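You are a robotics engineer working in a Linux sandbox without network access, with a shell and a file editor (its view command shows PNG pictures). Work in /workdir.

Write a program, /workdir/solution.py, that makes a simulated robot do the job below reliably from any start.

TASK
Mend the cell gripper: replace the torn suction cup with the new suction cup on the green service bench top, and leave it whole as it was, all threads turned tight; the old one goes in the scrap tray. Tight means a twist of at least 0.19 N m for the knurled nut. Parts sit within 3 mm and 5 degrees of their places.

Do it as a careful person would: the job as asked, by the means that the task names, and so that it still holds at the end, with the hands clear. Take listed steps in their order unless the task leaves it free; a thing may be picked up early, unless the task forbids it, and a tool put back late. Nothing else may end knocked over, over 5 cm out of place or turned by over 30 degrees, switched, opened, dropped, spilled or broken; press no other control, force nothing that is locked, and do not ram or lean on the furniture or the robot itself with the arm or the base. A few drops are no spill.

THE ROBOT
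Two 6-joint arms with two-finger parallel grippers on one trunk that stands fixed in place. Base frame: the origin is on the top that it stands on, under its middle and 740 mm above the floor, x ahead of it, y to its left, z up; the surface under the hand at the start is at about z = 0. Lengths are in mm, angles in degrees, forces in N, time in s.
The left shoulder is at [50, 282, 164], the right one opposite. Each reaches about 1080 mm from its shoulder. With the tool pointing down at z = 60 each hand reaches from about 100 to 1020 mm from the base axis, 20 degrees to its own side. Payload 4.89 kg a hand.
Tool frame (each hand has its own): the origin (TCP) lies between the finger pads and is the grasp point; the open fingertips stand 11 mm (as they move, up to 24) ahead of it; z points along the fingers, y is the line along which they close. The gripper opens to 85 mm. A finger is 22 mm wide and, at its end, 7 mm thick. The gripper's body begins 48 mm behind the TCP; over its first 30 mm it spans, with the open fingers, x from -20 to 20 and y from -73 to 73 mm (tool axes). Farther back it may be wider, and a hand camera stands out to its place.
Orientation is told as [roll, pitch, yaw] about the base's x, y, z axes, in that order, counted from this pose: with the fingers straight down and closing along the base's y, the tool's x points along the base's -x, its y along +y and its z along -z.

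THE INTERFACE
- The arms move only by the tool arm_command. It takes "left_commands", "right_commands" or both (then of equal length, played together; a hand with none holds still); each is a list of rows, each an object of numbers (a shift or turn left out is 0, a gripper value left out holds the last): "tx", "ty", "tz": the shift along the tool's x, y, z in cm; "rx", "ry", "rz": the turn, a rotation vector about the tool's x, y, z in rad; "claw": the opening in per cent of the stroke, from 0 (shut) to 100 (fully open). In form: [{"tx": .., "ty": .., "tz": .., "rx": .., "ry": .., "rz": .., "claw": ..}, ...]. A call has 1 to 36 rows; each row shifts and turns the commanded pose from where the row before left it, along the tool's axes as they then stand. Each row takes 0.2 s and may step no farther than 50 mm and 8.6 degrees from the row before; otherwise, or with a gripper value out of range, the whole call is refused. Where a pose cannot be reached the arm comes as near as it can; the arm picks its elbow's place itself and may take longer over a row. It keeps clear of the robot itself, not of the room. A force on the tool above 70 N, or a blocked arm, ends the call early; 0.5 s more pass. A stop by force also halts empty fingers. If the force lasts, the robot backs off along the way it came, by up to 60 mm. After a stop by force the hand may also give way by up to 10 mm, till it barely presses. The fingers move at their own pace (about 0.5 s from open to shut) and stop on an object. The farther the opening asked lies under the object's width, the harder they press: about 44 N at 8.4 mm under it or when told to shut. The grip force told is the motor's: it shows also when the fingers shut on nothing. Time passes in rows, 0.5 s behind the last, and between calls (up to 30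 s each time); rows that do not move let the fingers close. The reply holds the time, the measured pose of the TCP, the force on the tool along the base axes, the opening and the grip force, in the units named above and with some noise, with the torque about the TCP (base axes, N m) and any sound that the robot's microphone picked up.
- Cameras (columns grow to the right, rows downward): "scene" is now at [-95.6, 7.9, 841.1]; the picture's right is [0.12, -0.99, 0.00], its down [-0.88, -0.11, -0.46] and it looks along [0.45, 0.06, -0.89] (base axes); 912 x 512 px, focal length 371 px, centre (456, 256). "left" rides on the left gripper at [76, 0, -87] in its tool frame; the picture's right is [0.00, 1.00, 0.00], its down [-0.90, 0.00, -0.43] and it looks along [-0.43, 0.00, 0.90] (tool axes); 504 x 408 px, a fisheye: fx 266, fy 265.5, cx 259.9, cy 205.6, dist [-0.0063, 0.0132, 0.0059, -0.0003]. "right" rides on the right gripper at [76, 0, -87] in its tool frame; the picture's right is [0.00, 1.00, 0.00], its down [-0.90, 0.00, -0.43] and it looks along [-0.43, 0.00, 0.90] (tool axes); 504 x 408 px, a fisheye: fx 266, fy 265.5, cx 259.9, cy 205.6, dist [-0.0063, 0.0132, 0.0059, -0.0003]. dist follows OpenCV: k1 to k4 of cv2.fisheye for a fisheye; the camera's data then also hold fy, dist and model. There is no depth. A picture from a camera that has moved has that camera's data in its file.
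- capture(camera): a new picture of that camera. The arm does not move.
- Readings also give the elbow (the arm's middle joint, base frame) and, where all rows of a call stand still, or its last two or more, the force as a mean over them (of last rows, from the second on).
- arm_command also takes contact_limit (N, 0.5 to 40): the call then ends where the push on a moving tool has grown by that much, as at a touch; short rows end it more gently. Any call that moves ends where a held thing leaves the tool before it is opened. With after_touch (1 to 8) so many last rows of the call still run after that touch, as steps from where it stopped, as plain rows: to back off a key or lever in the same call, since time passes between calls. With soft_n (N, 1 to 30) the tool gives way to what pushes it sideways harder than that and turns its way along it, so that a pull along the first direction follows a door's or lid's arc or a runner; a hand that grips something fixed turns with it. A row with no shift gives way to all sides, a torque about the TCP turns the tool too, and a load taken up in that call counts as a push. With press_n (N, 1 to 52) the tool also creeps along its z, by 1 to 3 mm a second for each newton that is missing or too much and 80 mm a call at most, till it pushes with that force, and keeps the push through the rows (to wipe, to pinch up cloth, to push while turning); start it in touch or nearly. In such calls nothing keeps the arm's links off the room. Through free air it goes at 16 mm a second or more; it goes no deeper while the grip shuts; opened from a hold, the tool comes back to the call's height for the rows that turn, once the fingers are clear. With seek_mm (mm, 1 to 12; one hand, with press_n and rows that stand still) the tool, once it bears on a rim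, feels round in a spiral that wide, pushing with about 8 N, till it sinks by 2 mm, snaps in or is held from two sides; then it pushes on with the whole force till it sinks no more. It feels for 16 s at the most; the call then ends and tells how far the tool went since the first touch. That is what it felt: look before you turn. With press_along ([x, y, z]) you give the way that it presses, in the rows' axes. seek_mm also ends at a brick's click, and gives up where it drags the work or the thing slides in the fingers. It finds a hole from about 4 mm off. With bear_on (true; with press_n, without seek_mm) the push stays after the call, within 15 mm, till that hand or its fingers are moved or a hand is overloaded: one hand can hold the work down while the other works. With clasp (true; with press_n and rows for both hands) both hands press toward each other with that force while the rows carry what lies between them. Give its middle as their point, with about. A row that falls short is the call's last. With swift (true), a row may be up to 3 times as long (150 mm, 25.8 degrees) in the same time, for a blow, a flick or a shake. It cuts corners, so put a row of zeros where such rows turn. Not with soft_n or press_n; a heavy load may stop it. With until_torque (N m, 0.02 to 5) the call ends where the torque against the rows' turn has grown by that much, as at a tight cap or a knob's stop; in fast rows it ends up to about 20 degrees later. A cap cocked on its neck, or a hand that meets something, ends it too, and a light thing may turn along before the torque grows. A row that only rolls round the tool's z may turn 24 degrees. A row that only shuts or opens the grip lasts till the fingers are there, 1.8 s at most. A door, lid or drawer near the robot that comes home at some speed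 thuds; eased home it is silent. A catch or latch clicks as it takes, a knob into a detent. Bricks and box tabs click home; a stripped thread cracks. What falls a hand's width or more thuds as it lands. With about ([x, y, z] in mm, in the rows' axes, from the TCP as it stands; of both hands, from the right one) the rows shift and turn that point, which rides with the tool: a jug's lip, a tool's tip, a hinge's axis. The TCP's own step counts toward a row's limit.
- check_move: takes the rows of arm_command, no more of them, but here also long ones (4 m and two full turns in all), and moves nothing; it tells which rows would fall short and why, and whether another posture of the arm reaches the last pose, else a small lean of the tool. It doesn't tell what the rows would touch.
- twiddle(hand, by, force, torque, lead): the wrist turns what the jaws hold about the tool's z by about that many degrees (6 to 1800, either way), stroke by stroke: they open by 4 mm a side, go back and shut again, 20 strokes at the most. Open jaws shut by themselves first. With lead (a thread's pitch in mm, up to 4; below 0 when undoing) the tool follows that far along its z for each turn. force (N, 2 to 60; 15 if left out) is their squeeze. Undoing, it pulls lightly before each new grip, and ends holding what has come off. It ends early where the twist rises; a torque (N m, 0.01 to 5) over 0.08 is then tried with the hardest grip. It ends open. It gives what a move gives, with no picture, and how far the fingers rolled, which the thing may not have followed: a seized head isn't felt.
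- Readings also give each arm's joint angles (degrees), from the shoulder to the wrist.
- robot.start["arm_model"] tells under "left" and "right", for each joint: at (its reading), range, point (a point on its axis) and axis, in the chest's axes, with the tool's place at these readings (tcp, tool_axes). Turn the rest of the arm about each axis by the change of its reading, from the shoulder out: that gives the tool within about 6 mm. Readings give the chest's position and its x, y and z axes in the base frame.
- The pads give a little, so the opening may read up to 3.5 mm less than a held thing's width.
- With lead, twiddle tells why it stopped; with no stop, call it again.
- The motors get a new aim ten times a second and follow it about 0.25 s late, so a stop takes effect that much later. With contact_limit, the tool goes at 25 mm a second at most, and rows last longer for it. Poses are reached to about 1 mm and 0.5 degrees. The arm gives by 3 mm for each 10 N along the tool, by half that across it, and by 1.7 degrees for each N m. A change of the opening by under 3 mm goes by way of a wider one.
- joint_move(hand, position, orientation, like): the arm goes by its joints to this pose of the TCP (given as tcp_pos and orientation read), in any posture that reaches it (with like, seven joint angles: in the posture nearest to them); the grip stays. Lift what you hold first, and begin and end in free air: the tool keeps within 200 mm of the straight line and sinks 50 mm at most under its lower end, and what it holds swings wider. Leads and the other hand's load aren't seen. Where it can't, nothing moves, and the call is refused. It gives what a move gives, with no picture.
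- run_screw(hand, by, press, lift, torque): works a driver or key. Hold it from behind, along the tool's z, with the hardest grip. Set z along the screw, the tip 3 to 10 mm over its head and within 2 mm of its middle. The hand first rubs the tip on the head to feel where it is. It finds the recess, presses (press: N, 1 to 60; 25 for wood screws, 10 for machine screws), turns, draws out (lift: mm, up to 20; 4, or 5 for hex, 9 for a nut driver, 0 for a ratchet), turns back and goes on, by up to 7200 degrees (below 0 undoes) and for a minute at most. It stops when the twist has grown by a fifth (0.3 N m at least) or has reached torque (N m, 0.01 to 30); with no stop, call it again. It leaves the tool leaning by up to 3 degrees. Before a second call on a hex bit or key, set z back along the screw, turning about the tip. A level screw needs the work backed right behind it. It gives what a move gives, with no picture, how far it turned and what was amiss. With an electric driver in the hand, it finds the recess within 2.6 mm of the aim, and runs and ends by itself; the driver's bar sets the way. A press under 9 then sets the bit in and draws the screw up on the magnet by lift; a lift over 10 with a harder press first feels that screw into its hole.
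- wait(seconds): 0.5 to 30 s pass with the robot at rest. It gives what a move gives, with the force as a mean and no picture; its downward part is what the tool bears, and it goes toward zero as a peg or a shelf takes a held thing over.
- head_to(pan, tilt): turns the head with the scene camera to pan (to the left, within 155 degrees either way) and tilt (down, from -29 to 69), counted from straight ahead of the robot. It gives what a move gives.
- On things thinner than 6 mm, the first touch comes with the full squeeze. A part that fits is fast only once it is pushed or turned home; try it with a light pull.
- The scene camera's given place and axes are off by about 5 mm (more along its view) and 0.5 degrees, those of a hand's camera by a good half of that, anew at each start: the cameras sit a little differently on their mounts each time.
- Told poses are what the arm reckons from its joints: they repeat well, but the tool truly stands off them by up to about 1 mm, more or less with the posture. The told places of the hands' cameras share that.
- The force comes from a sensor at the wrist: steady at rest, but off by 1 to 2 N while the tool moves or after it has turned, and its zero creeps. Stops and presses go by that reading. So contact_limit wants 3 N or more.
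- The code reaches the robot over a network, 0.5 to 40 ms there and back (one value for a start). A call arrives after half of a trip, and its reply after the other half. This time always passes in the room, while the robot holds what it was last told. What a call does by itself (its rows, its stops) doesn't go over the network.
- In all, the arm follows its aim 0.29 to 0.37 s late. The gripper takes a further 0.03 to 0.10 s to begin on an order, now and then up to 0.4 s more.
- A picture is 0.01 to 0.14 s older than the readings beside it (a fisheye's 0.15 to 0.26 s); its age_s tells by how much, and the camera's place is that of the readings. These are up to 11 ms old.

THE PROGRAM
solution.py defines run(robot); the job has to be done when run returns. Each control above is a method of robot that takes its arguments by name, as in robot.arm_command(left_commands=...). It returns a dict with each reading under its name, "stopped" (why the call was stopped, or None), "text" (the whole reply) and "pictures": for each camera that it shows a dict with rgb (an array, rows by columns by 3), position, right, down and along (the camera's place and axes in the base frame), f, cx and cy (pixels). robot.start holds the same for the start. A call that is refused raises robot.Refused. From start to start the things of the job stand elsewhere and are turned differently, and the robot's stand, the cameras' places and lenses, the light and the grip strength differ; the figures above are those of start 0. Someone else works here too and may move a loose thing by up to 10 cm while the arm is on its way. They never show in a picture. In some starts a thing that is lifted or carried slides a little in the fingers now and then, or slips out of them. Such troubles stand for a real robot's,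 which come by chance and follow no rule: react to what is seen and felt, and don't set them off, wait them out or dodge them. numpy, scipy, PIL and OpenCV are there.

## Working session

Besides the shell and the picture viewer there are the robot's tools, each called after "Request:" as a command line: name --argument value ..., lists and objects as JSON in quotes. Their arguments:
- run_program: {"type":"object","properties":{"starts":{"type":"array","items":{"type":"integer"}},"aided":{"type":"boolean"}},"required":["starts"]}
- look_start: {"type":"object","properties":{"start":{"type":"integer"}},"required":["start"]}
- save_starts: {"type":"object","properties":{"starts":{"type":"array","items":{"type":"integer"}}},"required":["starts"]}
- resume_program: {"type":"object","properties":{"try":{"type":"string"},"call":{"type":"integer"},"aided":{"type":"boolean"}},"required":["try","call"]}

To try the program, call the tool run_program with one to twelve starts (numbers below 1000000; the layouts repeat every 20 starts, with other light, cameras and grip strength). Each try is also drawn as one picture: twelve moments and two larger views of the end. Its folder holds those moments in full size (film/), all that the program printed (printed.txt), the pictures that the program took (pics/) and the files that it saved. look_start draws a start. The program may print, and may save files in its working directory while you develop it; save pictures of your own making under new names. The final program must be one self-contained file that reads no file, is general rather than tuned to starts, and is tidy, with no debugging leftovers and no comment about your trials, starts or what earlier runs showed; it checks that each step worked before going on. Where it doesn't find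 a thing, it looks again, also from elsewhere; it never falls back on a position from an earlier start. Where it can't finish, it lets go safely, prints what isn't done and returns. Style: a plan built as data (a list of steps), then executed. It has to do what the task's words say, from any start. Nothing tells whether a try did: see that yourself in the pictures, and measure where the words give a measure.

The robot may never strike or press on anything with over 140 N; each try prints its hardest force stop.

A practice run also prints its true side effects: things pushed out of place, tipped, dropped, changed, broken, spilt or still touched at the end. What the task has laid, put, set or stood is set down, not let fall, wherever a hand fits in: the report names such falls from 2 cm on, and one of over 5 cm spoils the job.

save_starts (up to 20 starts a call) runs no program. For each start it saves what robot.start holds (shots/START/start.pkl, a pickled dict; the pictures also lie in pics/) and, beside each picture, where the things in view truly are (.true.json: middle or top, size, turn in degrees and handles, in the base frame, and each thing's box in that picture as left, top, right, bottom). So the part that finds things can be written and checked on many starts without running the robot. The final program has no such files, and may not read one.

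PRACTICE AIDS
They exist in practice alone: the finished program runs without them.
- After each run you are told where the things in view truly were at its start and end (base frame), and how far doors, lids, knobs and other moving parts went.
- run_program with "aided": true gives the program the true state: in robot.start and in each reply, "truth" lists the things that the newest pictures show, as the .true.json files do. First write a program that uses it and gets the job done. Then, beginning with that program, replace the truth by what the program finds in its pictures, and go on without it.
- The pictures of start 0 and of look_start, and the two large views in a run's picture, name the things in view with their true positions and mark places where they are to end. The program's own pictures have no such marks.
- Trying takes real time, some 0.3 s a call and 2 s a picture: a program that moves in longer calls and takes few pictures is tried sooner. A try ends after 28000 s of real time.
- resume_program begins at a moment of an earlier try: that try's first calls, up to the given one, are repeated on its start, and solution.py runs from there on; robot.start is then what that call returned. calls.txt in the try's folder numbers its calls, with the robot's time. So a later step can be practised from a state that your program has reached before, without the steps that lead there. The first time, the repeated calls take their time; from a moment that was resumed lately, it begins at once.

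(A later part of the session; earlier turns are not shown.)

View /tmp/m.png

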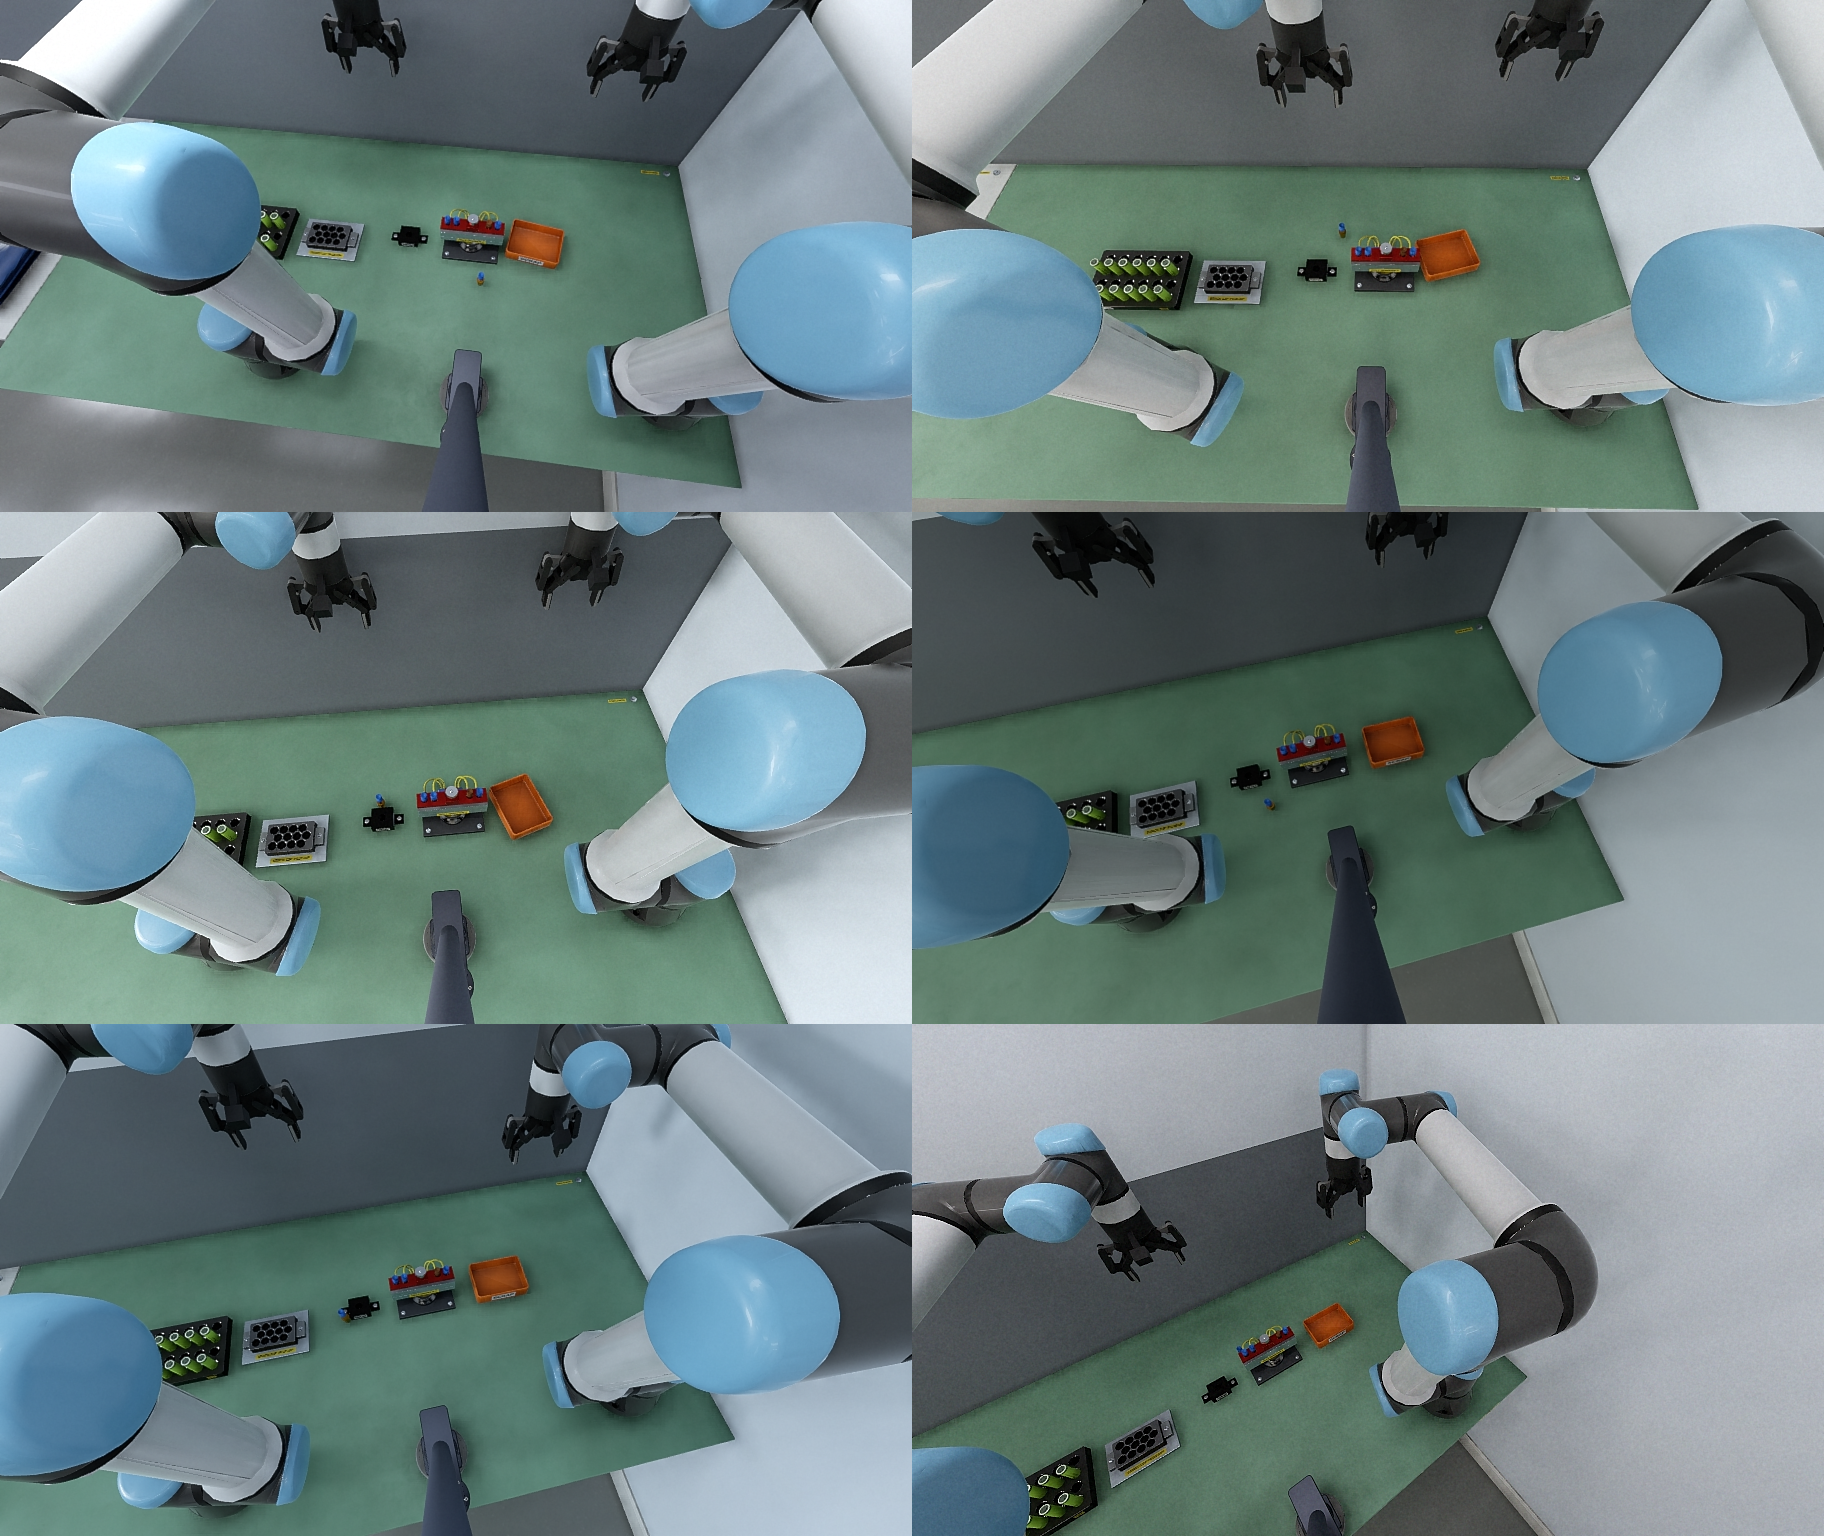

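View /tmp/c.png

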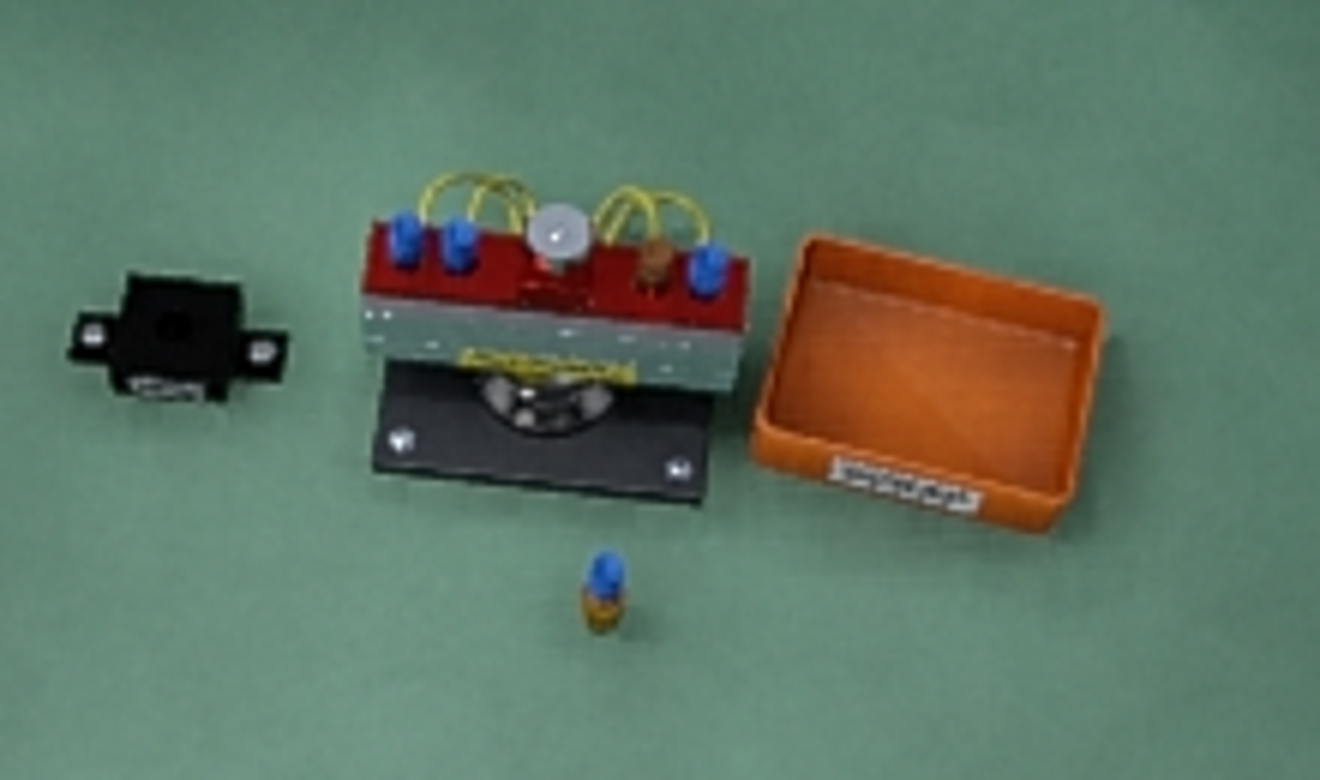

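```bash
mkdir -p /workdir/dev; cd /workdir; cat > dev/base.py <<'EOF'
import numpy as np, cv2, pickle
from scipy.spatial.transform import Rotation as Rot
DOWN = np.diag([-1.0, 1.0, -1.0])
def axes(rpy):
    return Rot.from_euler('xyz', rpy, degrees=True).as_matrix() @ DOWN
class Arm:
    def __init__(s, robot, hand):
        s.r, s.h, s.last = robot, hand, robot.start
        s.n = 0
    def g(s, k): return np.array(s.last[f'{s.h}_{k}'], float)
    @property
    def pos(s): return s.g('tcp_pos')
    @property
    def R(s): return axes(s.g('orientation'))
    def cmd(s, rows, **kw):
        s.last = s.r.arm_command(**{s.h + '_commands': rows}, **kw)
        return s.last
    def rows(s, p, rpy=None, step=40, claw=None, turn=8.0):
        p0, R0 = s.pos, s.R
        R1 = R0 if rpy is None else (axes(rpy) if np.ndim(rpy) == 1 else rpy)
        rv = Rot.from_matrix(R0.T @ R1).as_rotvec()
        d = np.array(p, float) - p0
        n = max(1, int(np.ceil(np.linalg.norm(d) / step)), int(np.ceil(np.degrees(np.linalg.norm(rv)) / turn)))
        out = []
        R = R0
        for i in range(n):
            t = R.T @ d / n / 10
            row = dict(zip(('tx', 'ty', 'tz', 'rx', 'ry', 'rz'), map(float, [*t, *(rv / n)])))
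            if claw is not None: row['claw'] = float(claw / 85 * 100)
            out.append(row)
            R = R @ Rot.from_rotvec(rv / n).as_matrix()
        return out
    def move(s, p, rpy=None, step=40, claw=None, **kw):
        rows = s.rows(p, rpy, step, claw)
        for i in range(0, len(rows), 36):
            s.cmd(rows[i:i + 36], **kw)
            if s.last['stopped']: break
        s.say('move %s %s' % (np.round(p, 1), rpy if np.ndim(rpy) < 2 else ''))
        return s.last
    def claw(s, mm):
        s.cmd([{'claw': float(mm / 85 * 100)}]); s.say('claw %s' % mm)
    def say(s, t):
        l = s.last
        print(t, '->', 't', l['time'], s.pos, s.g('orientation'), 'F', s.g('force'), 'T', s.g('ft_torque'), 'gap', s.g('finger_gap'), s.g('gripper_force'), 'STOP' if l['stopped'] else '', l['stopped'] or '')
        extra = [x for x in l['text'].split('\n') if not x.startswith(('time', 'left_', 'right_', 'chest', 'head'))]
        if extra: print('     ', extra)
    def shot(s, name, cam=None):
        cam = cam or s.h
        r = s.r.capture(camera=cam)
        p = dict(r['pictures'][cam]); p['tcp'] = s.pos; p['rpy'] = s.g('orientation'); p['truth'] = r.get('truth'); p['gap'] = s.g('finger_gap')
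        pickle.dump(p, open(name + '.pkl', 'wb'))
        return p
EOF
cat > dev/e1.py <<'EOF'
def run(robot):
    print(robot.start.get('truth'))
    a = Arm(robot, 'right')
    c = np.array([368., 21, 0])
    r = a.move(c + [0, 0, 260], [0, 0, 0]); print(r.keys(), r['pictures'].keys(), r['text']); a.shot('a')
    a.move(c + [30, 0, 160], [0, 0, 0]); a.shot('b')
    a.move(c + [-30, 0, 150], [0, 0, 0]); a.shot('c')
    a.move(c + [0, 0, 160], [0, 0, 90]); a.shot('d'); print(a.last['text'])
    a.move(c + [0, 38, 150], [0, 0, 90]); a.shot('e')
    a.move(c + [0, 0, 200], [0, 0, 0])
    a.move(c + [-20, 0, 160], [0, -30, 0]); a.shot('f'); print(a.last['text'])
    a.move(c + [-20, 0, 165], [0, -50, 0]); a.shot('g'); print(a.last['text'])
    a.move(c + [-20, 0, 220], [0, 0, 0])
    a.move([263, -11, 200], [0, 0, 0])
    a.move([263, -11, 80], [0, 0, 0]); a.shot('h')
    a.move([280, -11, 90], [0, -35, 0]); a.shot('i'); print(a.last['text'])
    a.move([263, -11, 220], [0, 0, 0])
EOF
cat dev/base.py dev/e1.py > solution.py
```

```text
(no output)
```

Request:
run_program --starts '[0]' --aided true

```text
start 0: the program ran to its end; ended at 23 s after 22 calls; force stops 0; side effects: none; picture: runs/002_start0/film.png
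truly, at the start (base frame, mm): suction cup middle [368.0, 59.0, 90.0], turned -90.0 degrees; suction cup middle [368.0, 80.0, 90.0], turned -90.0 degrees; suction cup middle [263.0, -11.0, 26.0], turned -177.0 degrees; suction cup middle [368.0, -37.0, 90.0], turned -90.0 degrees; retaining plate middle [368.0, 21.0, 98.0], turned -90.0 degrees; knurled nut middle [368.0, 21.0, 115.0], turned -90.0 degrees; torn suction cup middle [368.0, -17.0, 90.0], turned -90.0 degrees; grip scrap top [379.0, -137.0, 4.0], turned -99.0 degrees; scrap tray middle [379.0, -137.0, 18.0], turned -99.0 degrees
truly, at the end (base frame, mm): suction cup middle [368.0, 59.0, 90.0], turned -90.0 degrees; suction cup middle [368.0, 80.0, 90.0], turned -90.0 degrees; suction cup middle [263.0, -11.0, 26.0], turned -177.0 degrees; suction cup middle [368.0, -37.0, 90.0], turned -90.0 degrees; retaining plate middle [368.0, 21.0, 98.0], turned -90.0 degrees; knurled nut middle [368.0, 21.0, 115.0], turned -90.0 degrees; torn suction cup middle [368.0, -17.0, 90.0], turned -90.0 degrees; grip scrap top [379.0, -137.0, 4.0], turned -99.0 degrees; scrap tray middle [379.0, -137.0, 18.0], turned -99.0 degrees
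n: [0.0, 0.0, 0.0]
left_force: [-0.4, -0.2, -0.1]
left_ft_torque: [0.03, -0.05, 0.0]
left_finger_gap: 85.3
left_gripper_force: 0.1
left_joint angles: [4.2, 0.4, 0.0, 88.3, 88.8, 90.0, 4.2]
left_elbow: [63.1, 412.8, 589.1]
right_tcp_pos: [348.4, 21.0, 164.6]
right_orientation: [0.3, -49.9, -0.1]
right_force: [1.5, -0.6, 1.2]
right_ft_torque: [0.13, 0.3, 0.04]
right_finger_gap: 85.3
right_gripper_force: 0.0
right_joint angles: [59.5, 14.0, 0.0, 127.7, 172.9, 131.1, 47.6]
right_elbow: [106.1, -328.0, 576.1]
right joints allow a turn about the tool's z of: [120.0, -220.0]
chest position: [0.3, 0.1, 163.8]
chest axes: [[1.0, 0.0, 0.0], [0.0, 1.0, 0.0], [0.0, 0.0, 1.0]]
head pan, tilt: [7.0, 62.9]
move [348.  21. 220.] [0, 0, 0] -> t 17.0 [347.9  21.3 220.6] [ 0.  -0.3 -0.1] F [-0.2  0.4  0.1] T [-0.04 -0.02 -0.01] gap 85.3 0.0  
      ["right joints allow a turn about the tool's z of: [130.0, -210.0]"]
move [263 -11 200] [0, 0, 0] -> t 18.3 [263.3 -11.3 200. ] [ 0.1  0.1 -0.1] F [-0.2  0.5 -0.3] T [-0.06 -0.02  0.  ] gap 85.3 0.0  
      ["right joints allow a turn about the tool's z of: [120.0, -220.0]"]
move [263 -11  80] [0, 0, 0] -> t 19.8 [262.8 -11.4  80.2] [-0.2 -0.1 -0.1] F [-0.1  0.2  0.5] T [-0.02 -0.02  0.01] gap 85.3 0.0  
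      ["right joints allow a turn about the tool's z of: [120.0, -220.0]"]
move [280 -11  90] [0, -35, 0] -> t 21.5 [279.5 -10.7  89.5] [ -0.3 -34.8   0.3] F [0.5 0.4 0.2] T [-0.01  0.09 -0.05] gap 85.3 0.0  
      ["right joints allow a turn about the tool's z of: [120.0, -230.0]"]
time: 21.5
left_tcp_pos: [544.0, 249.6, 355.7]
left_orientation: [0.0, 0.0, 0.0]
left_force: [-0.1, 0.0, 0.1]
left_ft_torque: [0.01, -0.02, 0.0]
left_finger_gap: 85.3
left_gripper_force: 0.1
left_joint angles: [4.2, 0.4, 0.0, 88.3, 88.8, 90.0, 4.2]
left_elbow: [63.1, 412.8, 589.1]
right_tcp_pos: [279.5, -10.7, 89.5]
right_orientation: [-0.3, -34.8, 0.3]
right_force: [0.5, 0.4, 0.2]
right_ft_torque: [-0.01, 0.09, -0.05]
right_finger_gap: 85.3
right_gripper_force: 0.0
right_joint angles: [60.1, 11.2, 0.0, 134.9, 165.1, 119.7, 54.8]
right_elbow: [95.0, -345.0, 581.0]
right joints allow a turn about the tool's z of: [120.0, -230.0]
chest position: [0.3, 0.1, 163.8]
chest axes: [[1.0, 0.0, 0.0], [0.0, 1.0, 0.0], [0.0, 0.0, 1.0]]
head pan, tilt: [7.0, 62.9]
move [263 -11 220] [0, 0, 0] -> t 23.2 [263.2 -11.7 220.7] [ 0.5 -0.2  0.1] F [0.1 0.5 0.1] T [-0.06  0.01  0.  ] gap 85.3 0.2  
      ["right joints allow a turn about the tool's z of: [120.0, -220.0]"]
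```

```bash
cd /workdir/runs/002_start0; ls . pics film; head -60 printed.txt | cut -c1-400; cat calls.txt | cut -c1-200
```

```text
.:
a.pkl
b.pkl
c.pkl
calls.txt
d.pkl
e.pkl
f.pkl
film
film.png
g.pkl
h.pkl
i.pkl
pics
printed.txt
solution.py

film:
00_0s.png
01_0s.png
02_8s.png
03_8s.png
04_8s.png
05_14s.png
06_14s.png
07_20s.png
08_20s.png
09_20s.png
10_23s.png
11_23s.png

pics:
000_left.json
000_left.png
000_right.json
000_right.png
000_scene.json
000_scene.png
002_right.json
002_right.png
004_right.json
004_right.png
006_right.json
006_right.png
009_right.json
009_right.png
011_right.json
011_right.png
015_right.json
015_right.png
017_right.json
017_right.png
022_right.json
022_right.png
024_right.json
024_right.png
[{'name': 'suction cup', 'centre': [368.0, 59.0, 90.0], 'size': [18.0, 18.0, 52.0], 'yaw': -90.0, 'tilt': 0, 'foot_top_z': [64.0, 116.0]}, {'name': 'suction cup', 'centre': [368.0, 80.0, 90.0], 'size': [18.0, 18.0, 52.0], 'yaw': -90.0, 'tilt': 0, 'foot_top_z': [64.0, 116.0]}, {'name': 'suction cup', 'centre': [263.0, -11.0, 26.0], 'size': [18.0, 18.0, 52.0], 'yaw': -177.0, 'tilt': 0, 'foot_top_z':
move [368.  21. 260.] [0, 0, 0] -> t 2.5 [367.5  21.1 259.9] [ 0.  -0.1  0. ] F [ 0.4  0.3 -0.4] T [-0.01  0.04  0.  ] gap 85.3 0.0  
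      ["right joints allow a turn about the tool's z of: [130.0, -210.0]"]
dict_keys(['stopped', 'text', 'time', 'left_tcp_pos', 'left_orientation', 'left_force', 'left_ft_torque', 'left_finger_gap', 'left_gripper_force', 'left_joint angles', 'left_elbow', 'right_tcp_pos', 'right_orientation', 'right_force', 'right_ft_torque', 'right_finger_gap', 'right_gripper_force', 'right_joint angles', 'right_elbow', "right joints allow a turn about the tool's z of", 'chest position
left_tcp_pos: [544.0, 249.8, 355.7]
left_orientation: [0.0, 0.0, 0.0]
left_force: [0.1, 0.2, 0.0]
left_ft_torque: [-0.01, 0.02, 0.0]
left_finger_gap: 85.3
left_gripper_force: 0.0
left_joint angles: [4.2, 0.4, 0.0, 88.3, 88.8, 90.0, 4.2]
left_elbow: [63.1, 412.8, 589.1]
right_tcp_pos: [367.5, 21.1, 259.9]
right_orientation: [0.0, -0.1, 0.0]
right_force: [0.4, 0.3, -0.4]
right_ft_torque: [-0.01, 0.04, 0.0]
right_finger_gap: 85.3
right_gripper_force: 0.0
right_joint angles: [40.7, 5.1, 0.0, 97.5, 102.6, 90.0, 40.7]
right_elbow: [84.0, -389.9, 587.1]
right joints allow a turn about the tool's z of: [130.0, -210.0]
chest position: [0.3, 0.1, 163.8]
chest axes: [[1.0, 0.0, 0.0], [0.0, 1.0, 0.0], [0.0, 0.0, 1.0]]
head pan, tilt: [7.0, 62.9]
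move [398.  21. 160.] [0, 0, 0] -> t 3.8 [397.7  21.4 160.6] [0. 0. 0.] F [0.  0.3 0.2] T [-0.03  0.    0.02] gap 85.3 0.0  
      ["right joints allow a turn about the tool's z of: [130.0, -210.0]"]
move [338.  21. 150.] [0, 0, 0] -> t 4.9 [338.2  20.6 149.5] [ 0.1 -0.2  0. ] F [-0.3 -0.6  0. ] T [ 0.09 -0.04  0.01] gap 85.3 0.1  
      ["right joints allow a turn about the tool's z of: [130.0, -210.0]"]
move [368.  21. 160.] [0, 0, 90] -> t 8.0 [368.2  21.7 159.9] [ 0.2 -0.1 90.1] F [ 1.8  5.7 -0.4] T [-0.74  0.34 -0.06] gap 85.3 0.0  
      ["right joints allow a turn about the tool's z of: [220.0, -120.0]"]
time: 8.0
left_tcp_pos: [544.0, 249.7, 355.8]
left_orientation: [0.0, 0.0, 0.0]
left_force: [-0.1, 0.1, 0.0]
left_ft_torque: [-0.01, -0.01, 0.0]
left_finger_gap: 85.3
left_gripper_force: 0.0
left_joint angles: [4.2, 0.4, 0.0, 88.3, 88.8, 90.0, 4.2]
left_elbow: [63.1, 412.8, 589.1]
right_tcp_pos: [368.2, 21.7, 159.9]
right_orientation: [0.2, -0.1, 90.1]
right_force: [1.8, 5.7, -0.4]
right_ft_torque: [-0.74, 0.34, -0.06]
right_finger_gap: 85.3
right_gripper_force: 0.0
right_joint angles: [40.6, 10.0, 0.0, 107.4, 117.3, 89.8, -49.5]
right_elbow: [110.9, -366.9, 582.9]
right joints allow a turn about the tool's z of: [220.0, -120.0]
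chest position: [0.3, 0.1, 163.8]
chest axes: [[1.0, 0.0, 0.0], [0.0, 1.0, 0.0], [0.0, 0.0, 1.0]]
head pan, tilt: [7.0, 62.9]
move [368.  59. 150.] [0, 0, 90] -> t 8.9 [368.3  58.6 150.2] [ 0.2  0.1 90. ] F [ 2.1  5.1 -0.8] T [-0.66  0.38 -0.06] gap 85.3 0.2  
      ["right joints allow a turn about the tool's z of: [220.0, -120.0]"]
move [368.  21. 200.] [0, 0, 0] -> t 12.1 [367.8  20.5 200. ] [-0.3  0.  -0.1] F [0.  0.2 0.2] T [-0.03  0.02 -0.01] gap 85.3 0.0  
      ["right joints allow a turn about the tool's z of: [130.0, -210.0]"]
move [348.  21. 160.] [0, -30, 0] -> t 13.6 [347.8  21.7 160. ] [  0.3 -30.   -0.2] F [ 0.9 -0.6  1.4] T [0.13 0.22 0.05] gap 85.3 0.1  
      ["right joints allow a turn about the tool's z of: [120.0, -220.0]"]
time: 13.6
left_tcp_pos: [544.0, 249.6, 355.7]
left_orientation: [0.0, 0.0, 0.0]
1 2.5 s arm_command
2 2.5 s capture
3 3.8 s arm_command
4 3.8 s capture
5 4.9 s arm_command
6 4.9 s capture
7 8.0 s arm_command
8 8.1 s capture
9 8.9 s arm_command
10 9.0 s capture
11 12.1 s arm_command
12 13.6 s arm_command
13 13.6 s capture
14 14.9 s arm_command
15 14.9 s capture
16 17.0 s arm_command
17 18.3 s arm_command
18 19.8 s arm_command
19 19.8 s capture
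20 21.5 s arm_command
21 21.5 s capture
22 23.2 s arm_command
```

```bash
cd /workdir; cat > dev/sheet.py <<'EOF'
import sys,pickle,numpy as np,cv2
# usage: sheet.py out scale cols files...
out,scale,cols=sys.argv[1],float(sys.argv[2]),int(sys.argv[3])
ims=[]
for f in sys.argv[4:]:
    im=pickle.load(open(f,'rb'))['rgb'][:,:,::-1].copy() if f.endswith('pkl') else cv2.imread(f)
    im=cv2.resize(im,None,fx=scale,fy=scale,interpolation=cv2.INTER_CUBIC if scale>1 else cv2.INTER_AREA)
    cv2.putText(im,'/'.join([x for x in f.split('/') if x not in('pics','runs','film')][-2:]),(5,15),0,0.5,(0,255,255),1)
    ims.append(im)
h=max(i.shape[0] for i in ims);w=max(i.shape[1] for i in ims)
rows=(len(ims)+cols-1)//cols
W=np.zeros((rows*h,cols*w,3),np.uint8)
for k,i in enumerate(ims): W[k//cols*h:k//cols*h+i.shape[0],k%cols*w:k%cols*w+i.shape[1]]=i
cv2.imwrite(out,W)
EOF
cd runs/002_start0; python3 ../../dev/sheet.py /tmp/m.png 1.3 3 a.pkl b.pkl c.pkl d.pkl e.pkl f.pkl g.pkl h.pkl i.pkl
```

```text
(no output)
```

View /tmp/m.png

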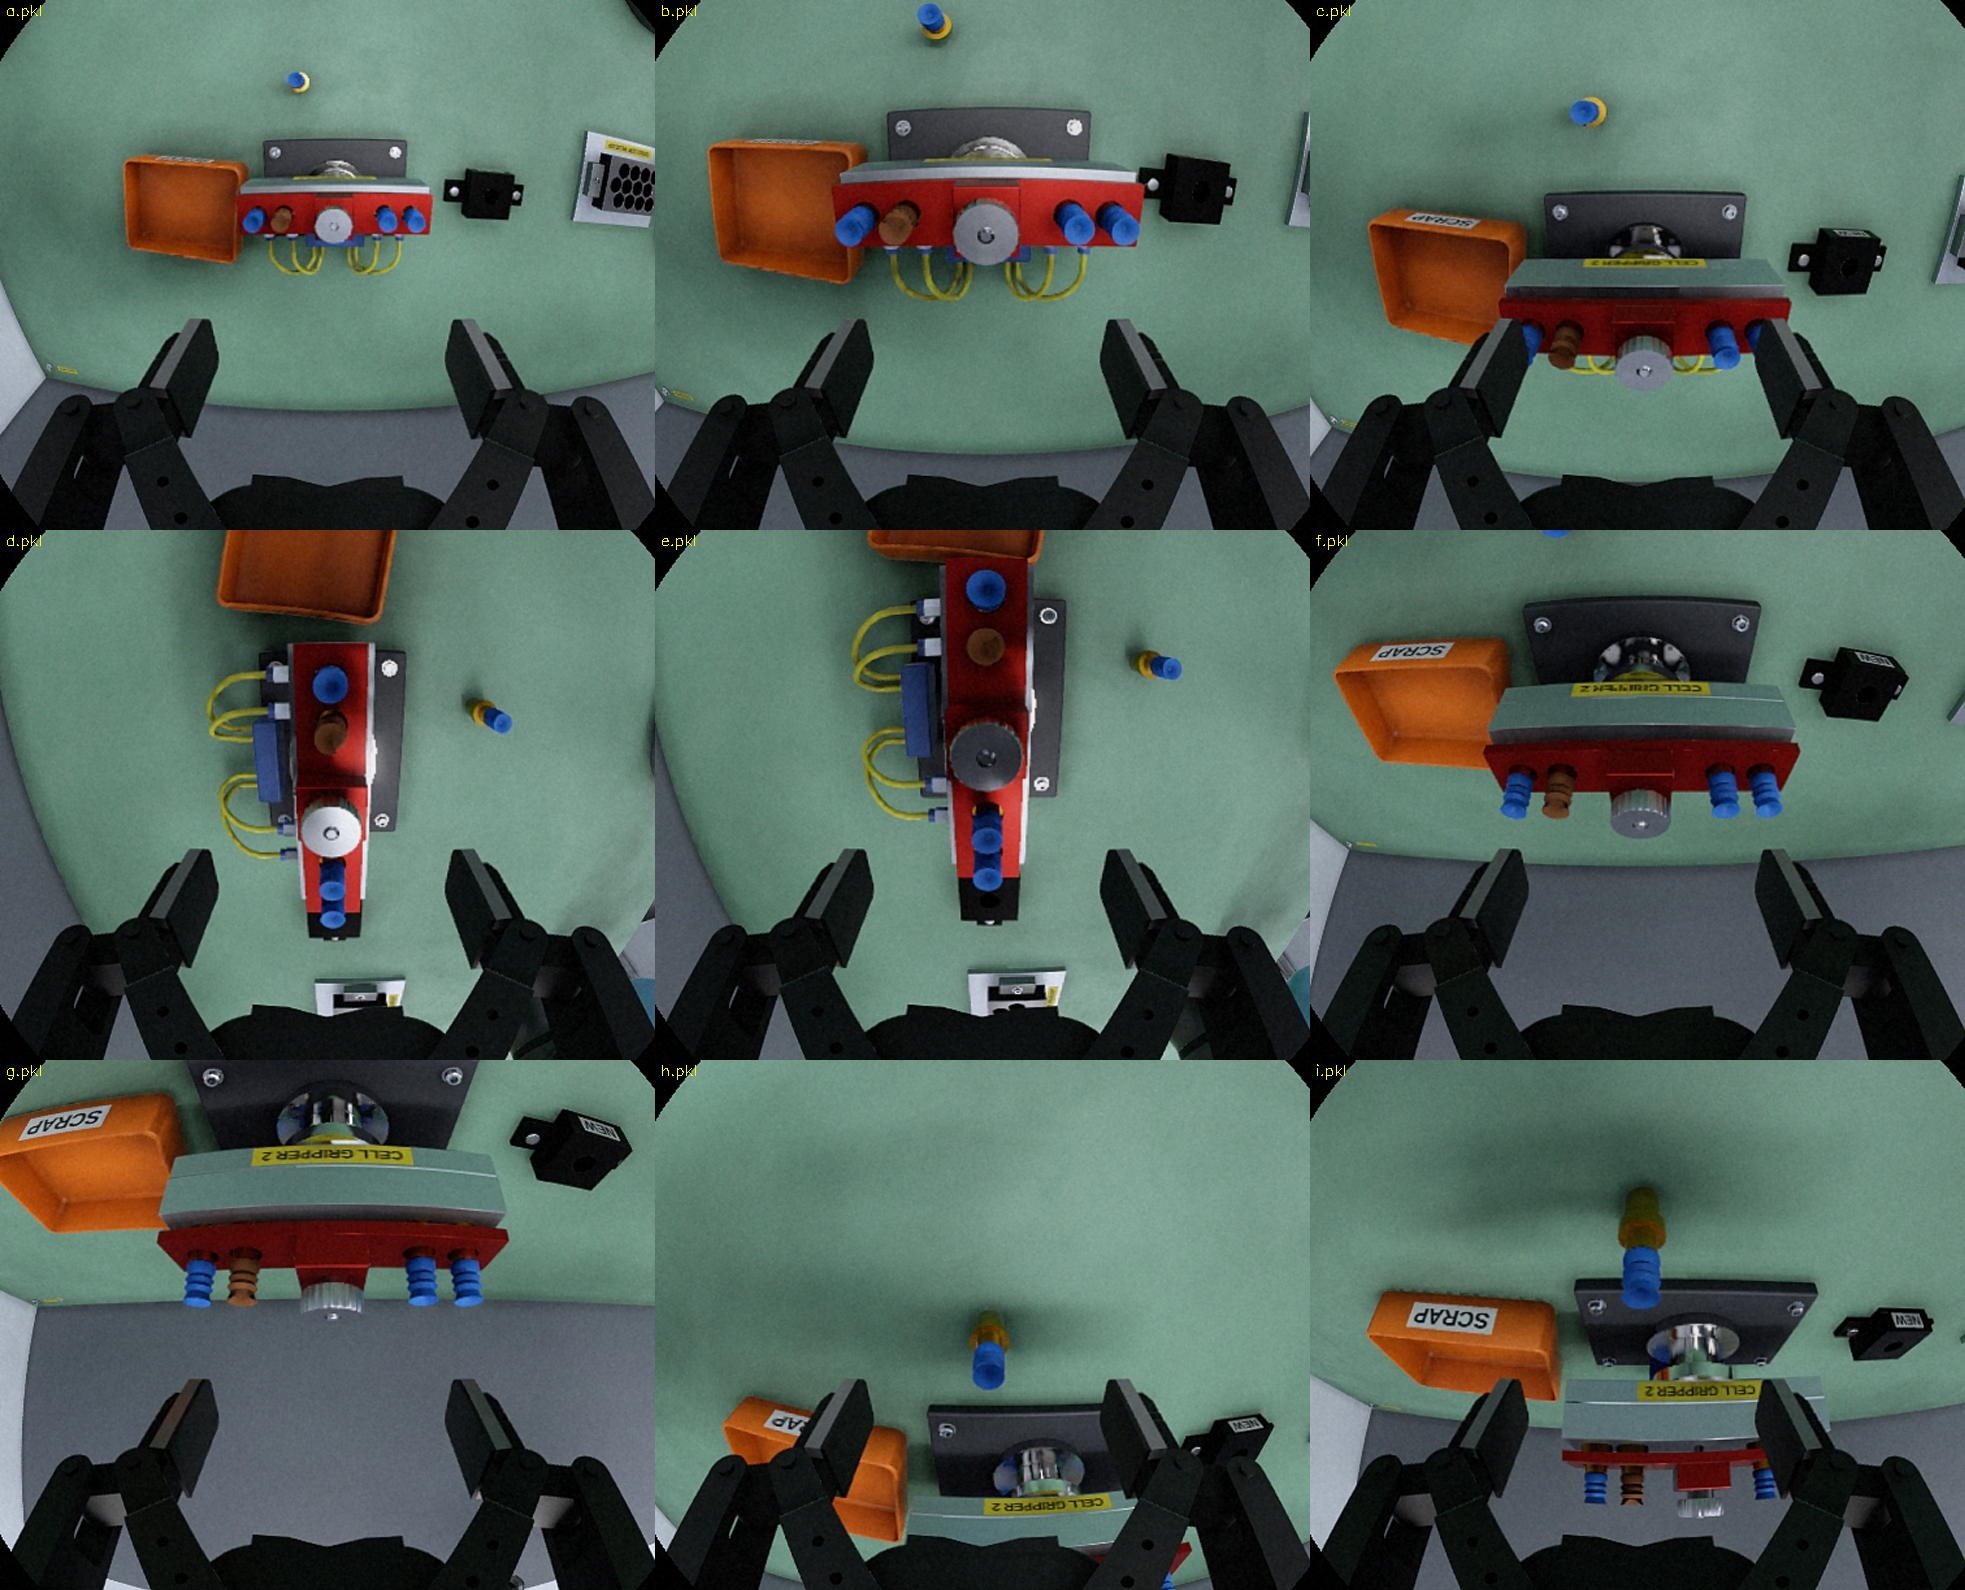

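```bash
cd /workdir/runs/002_start0; python3 -c "
import pickle,cv2,numpy as np
def c(f,x0,y0,x1,y1,s):
    im=pickle.load(open(f+'.pkl','rb'))['rgb'][y0:y1,x0:x1,::-1]
    im=(255*(im/255.)**0.7).astype(np.uint8)
    return cv2.resize(im,None,fx=s,fy=s,interpolation=cv2.INTER_CUBIC)[::-1,::-1]
A=c('g',110,100,400,210,6)
B=c('i',180,280,380,370,6)
C=c('i',210,90,300,200,6)
D=c('e',200,10,310,120,6)
E=c('e',200,125,310,235,6)
W=np.zeros((660+660+660,1740,3),np.uint8)
W[:660]=A;W[660:1200,:1200]=B;W[660:1320,1200:]=C;W[1320:,:660]=D;W[1320:,660:1320]=E
cv2.imwrite('/tmp/m.png',W)
"
```

```text
(no output)
```

View /tmp/m.png

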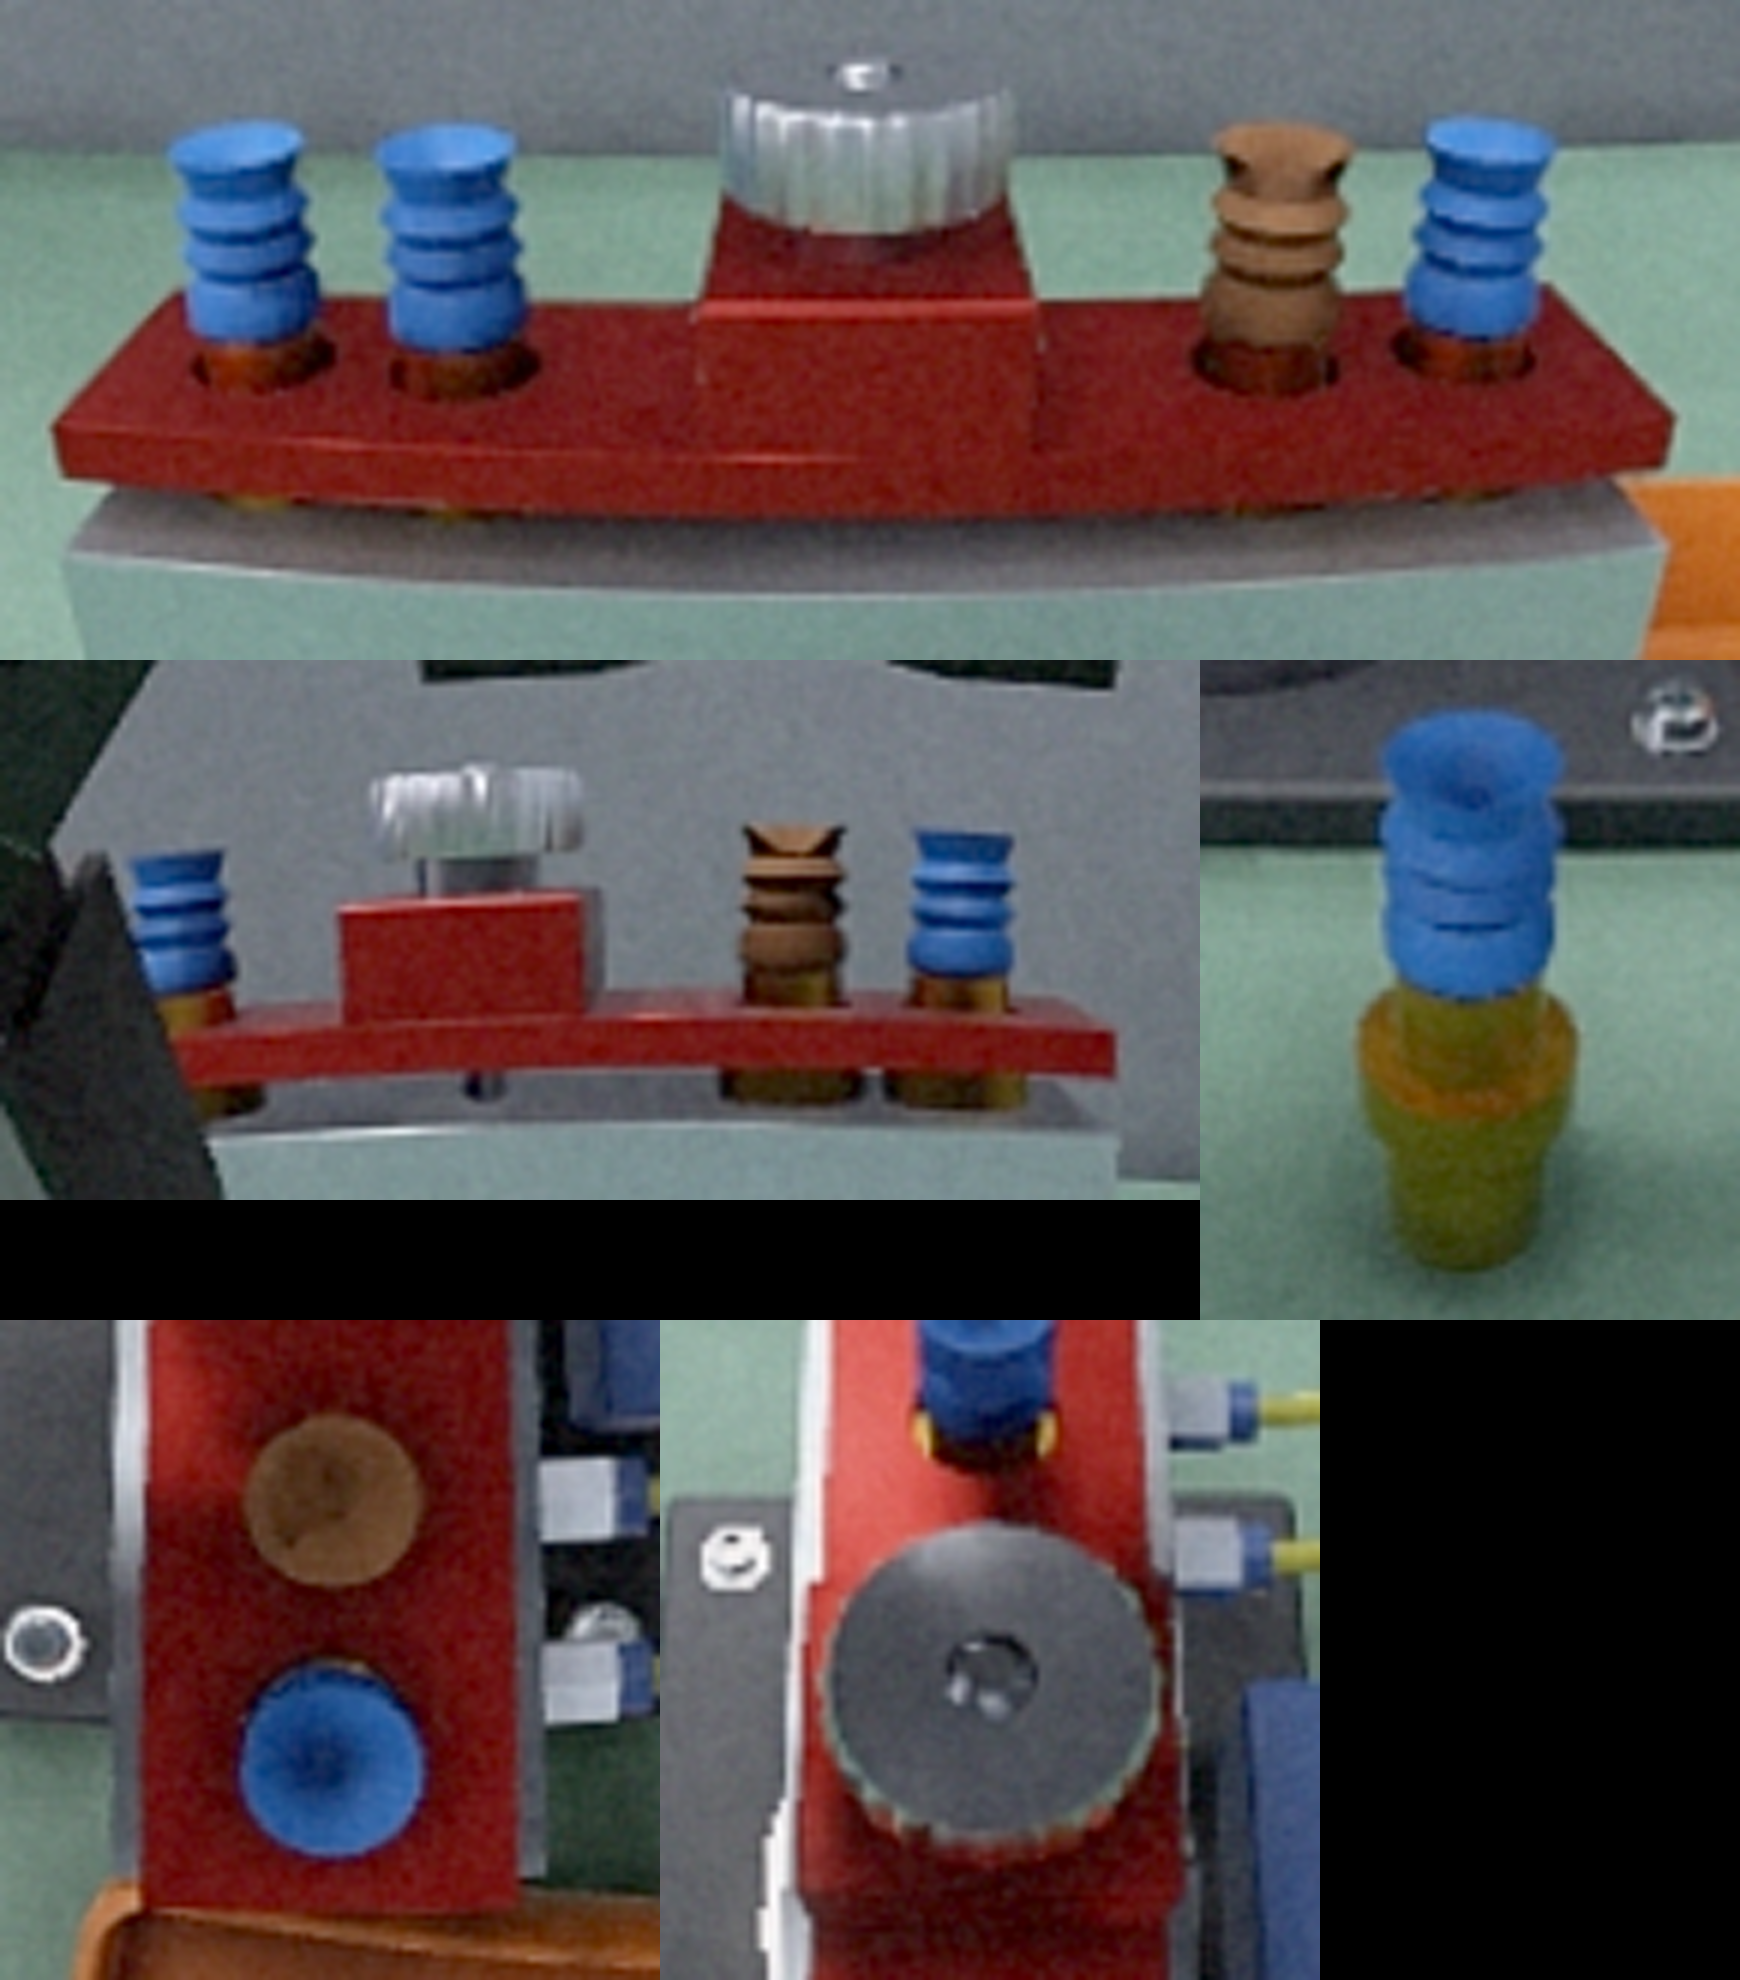

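View /workdir/runs/002_start0/film.png

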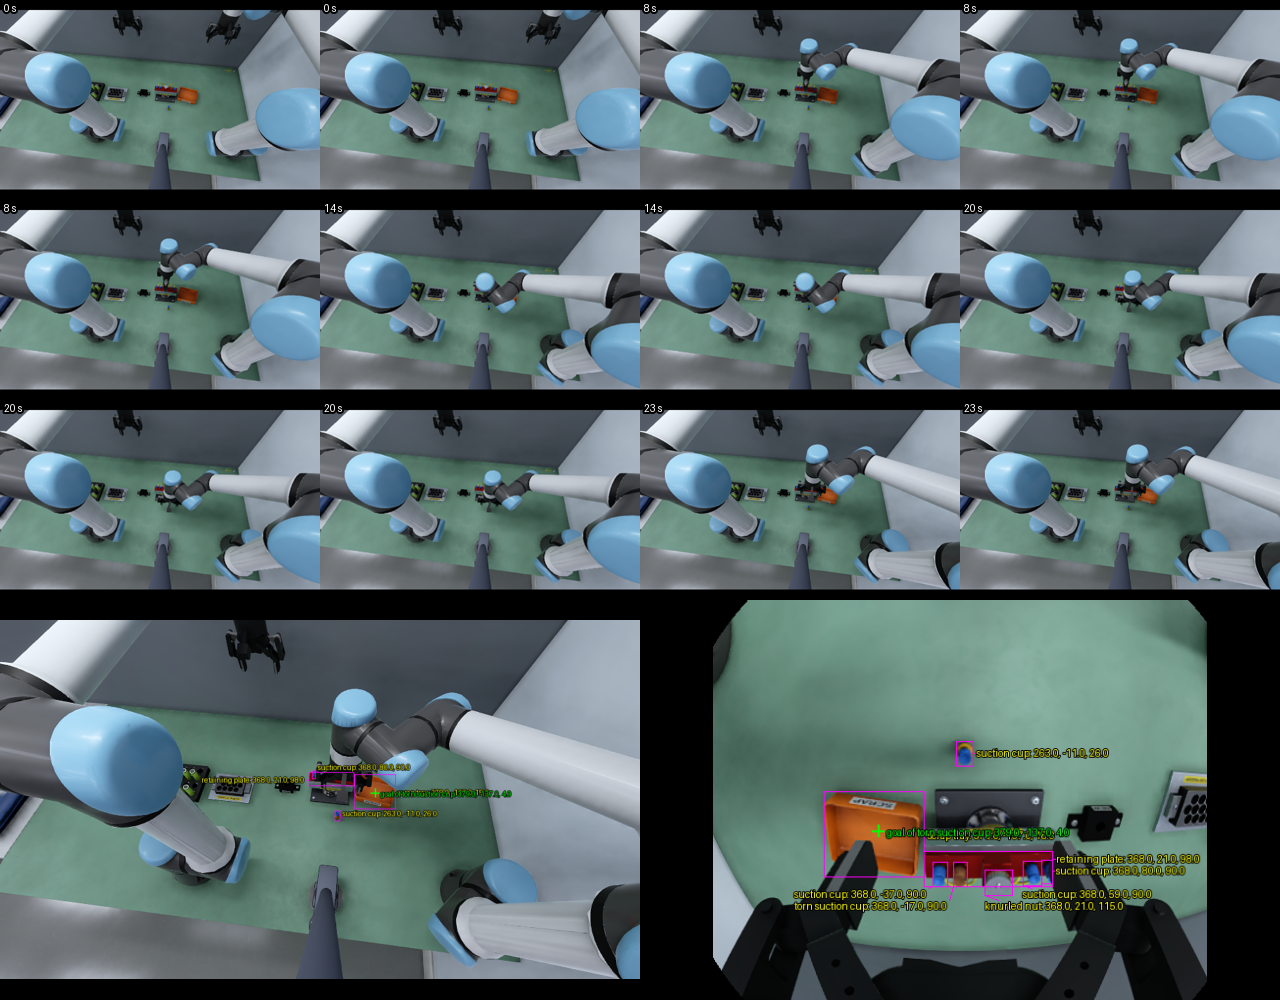

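```bash
cd /workdir; sed -i "s/if not x.startswith(('time', 'left_', 'right_', 'chest', 'head'))/if not x.startswith(('time', 'left_', 'right_', 'chest', 'head', 'right joints', 'left joints'))/" dev/base.py; cat >> dev/base.py <<'EOF'
def truth(p, *names):
    for o in p.get('truth') or []:
        if any(o['name'].startswith(n) for n in names): print('   TRUE', {k: v for k, v in o.items() if k not in ('box', 'size')})
EOF
cat > dev/e2.py <<'EOF'
def run(robot):
    a = Arm(robot, 'right')
    c = np.array([368., 21.3, 0])
    a.move([480, -50, 60], [0, 0, 90])
    for k in range(3):
        a.cmd([{}]); a.say('zero')
    for k in range(3):
        a.move([480, -50, 60], [0, 0, 90])
    a.last = robot.wait(seconds=1); a.say('wait')
    for k in range(3):
        a.cmd([{'tx': 0.02}]); a.say('tx 0.2')
    for g in (85, 60, 45, 32, 13, 0):
        a.claw(g)
        a.move([480, -50, 30], [0, 0, 90])
        a.move([480, -50, 5], [0, 0, 90], step=0.7, contact_limit=3)
        a.last = robot.wait(seconds=0.5); a.say('wait')
        a.move([480, -50, 35], [0, 0, 90])
    a.move([480, -50, 180], [0, 0, 90], claw=40)
    a.move(c + [0, 0, 160], [0, 0, 90])
    a.move(c + [0, 0, 136], [0, 0, 90], step=5)
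    a.move(c + [0, 0, 136], [0, 0, 90], step=5)
    a.shot('a')
    a.last = robot.twiddle(hand='right', by=-360, force=30, lead=-1.0); a.say('twiddle'); print(a.last['text'], a.last.keys())
    truth(a.shot('b'), 'knurled')
EOF
cat dev/base.py dev/e2.py > solution.py
```

```text
(no output)
```

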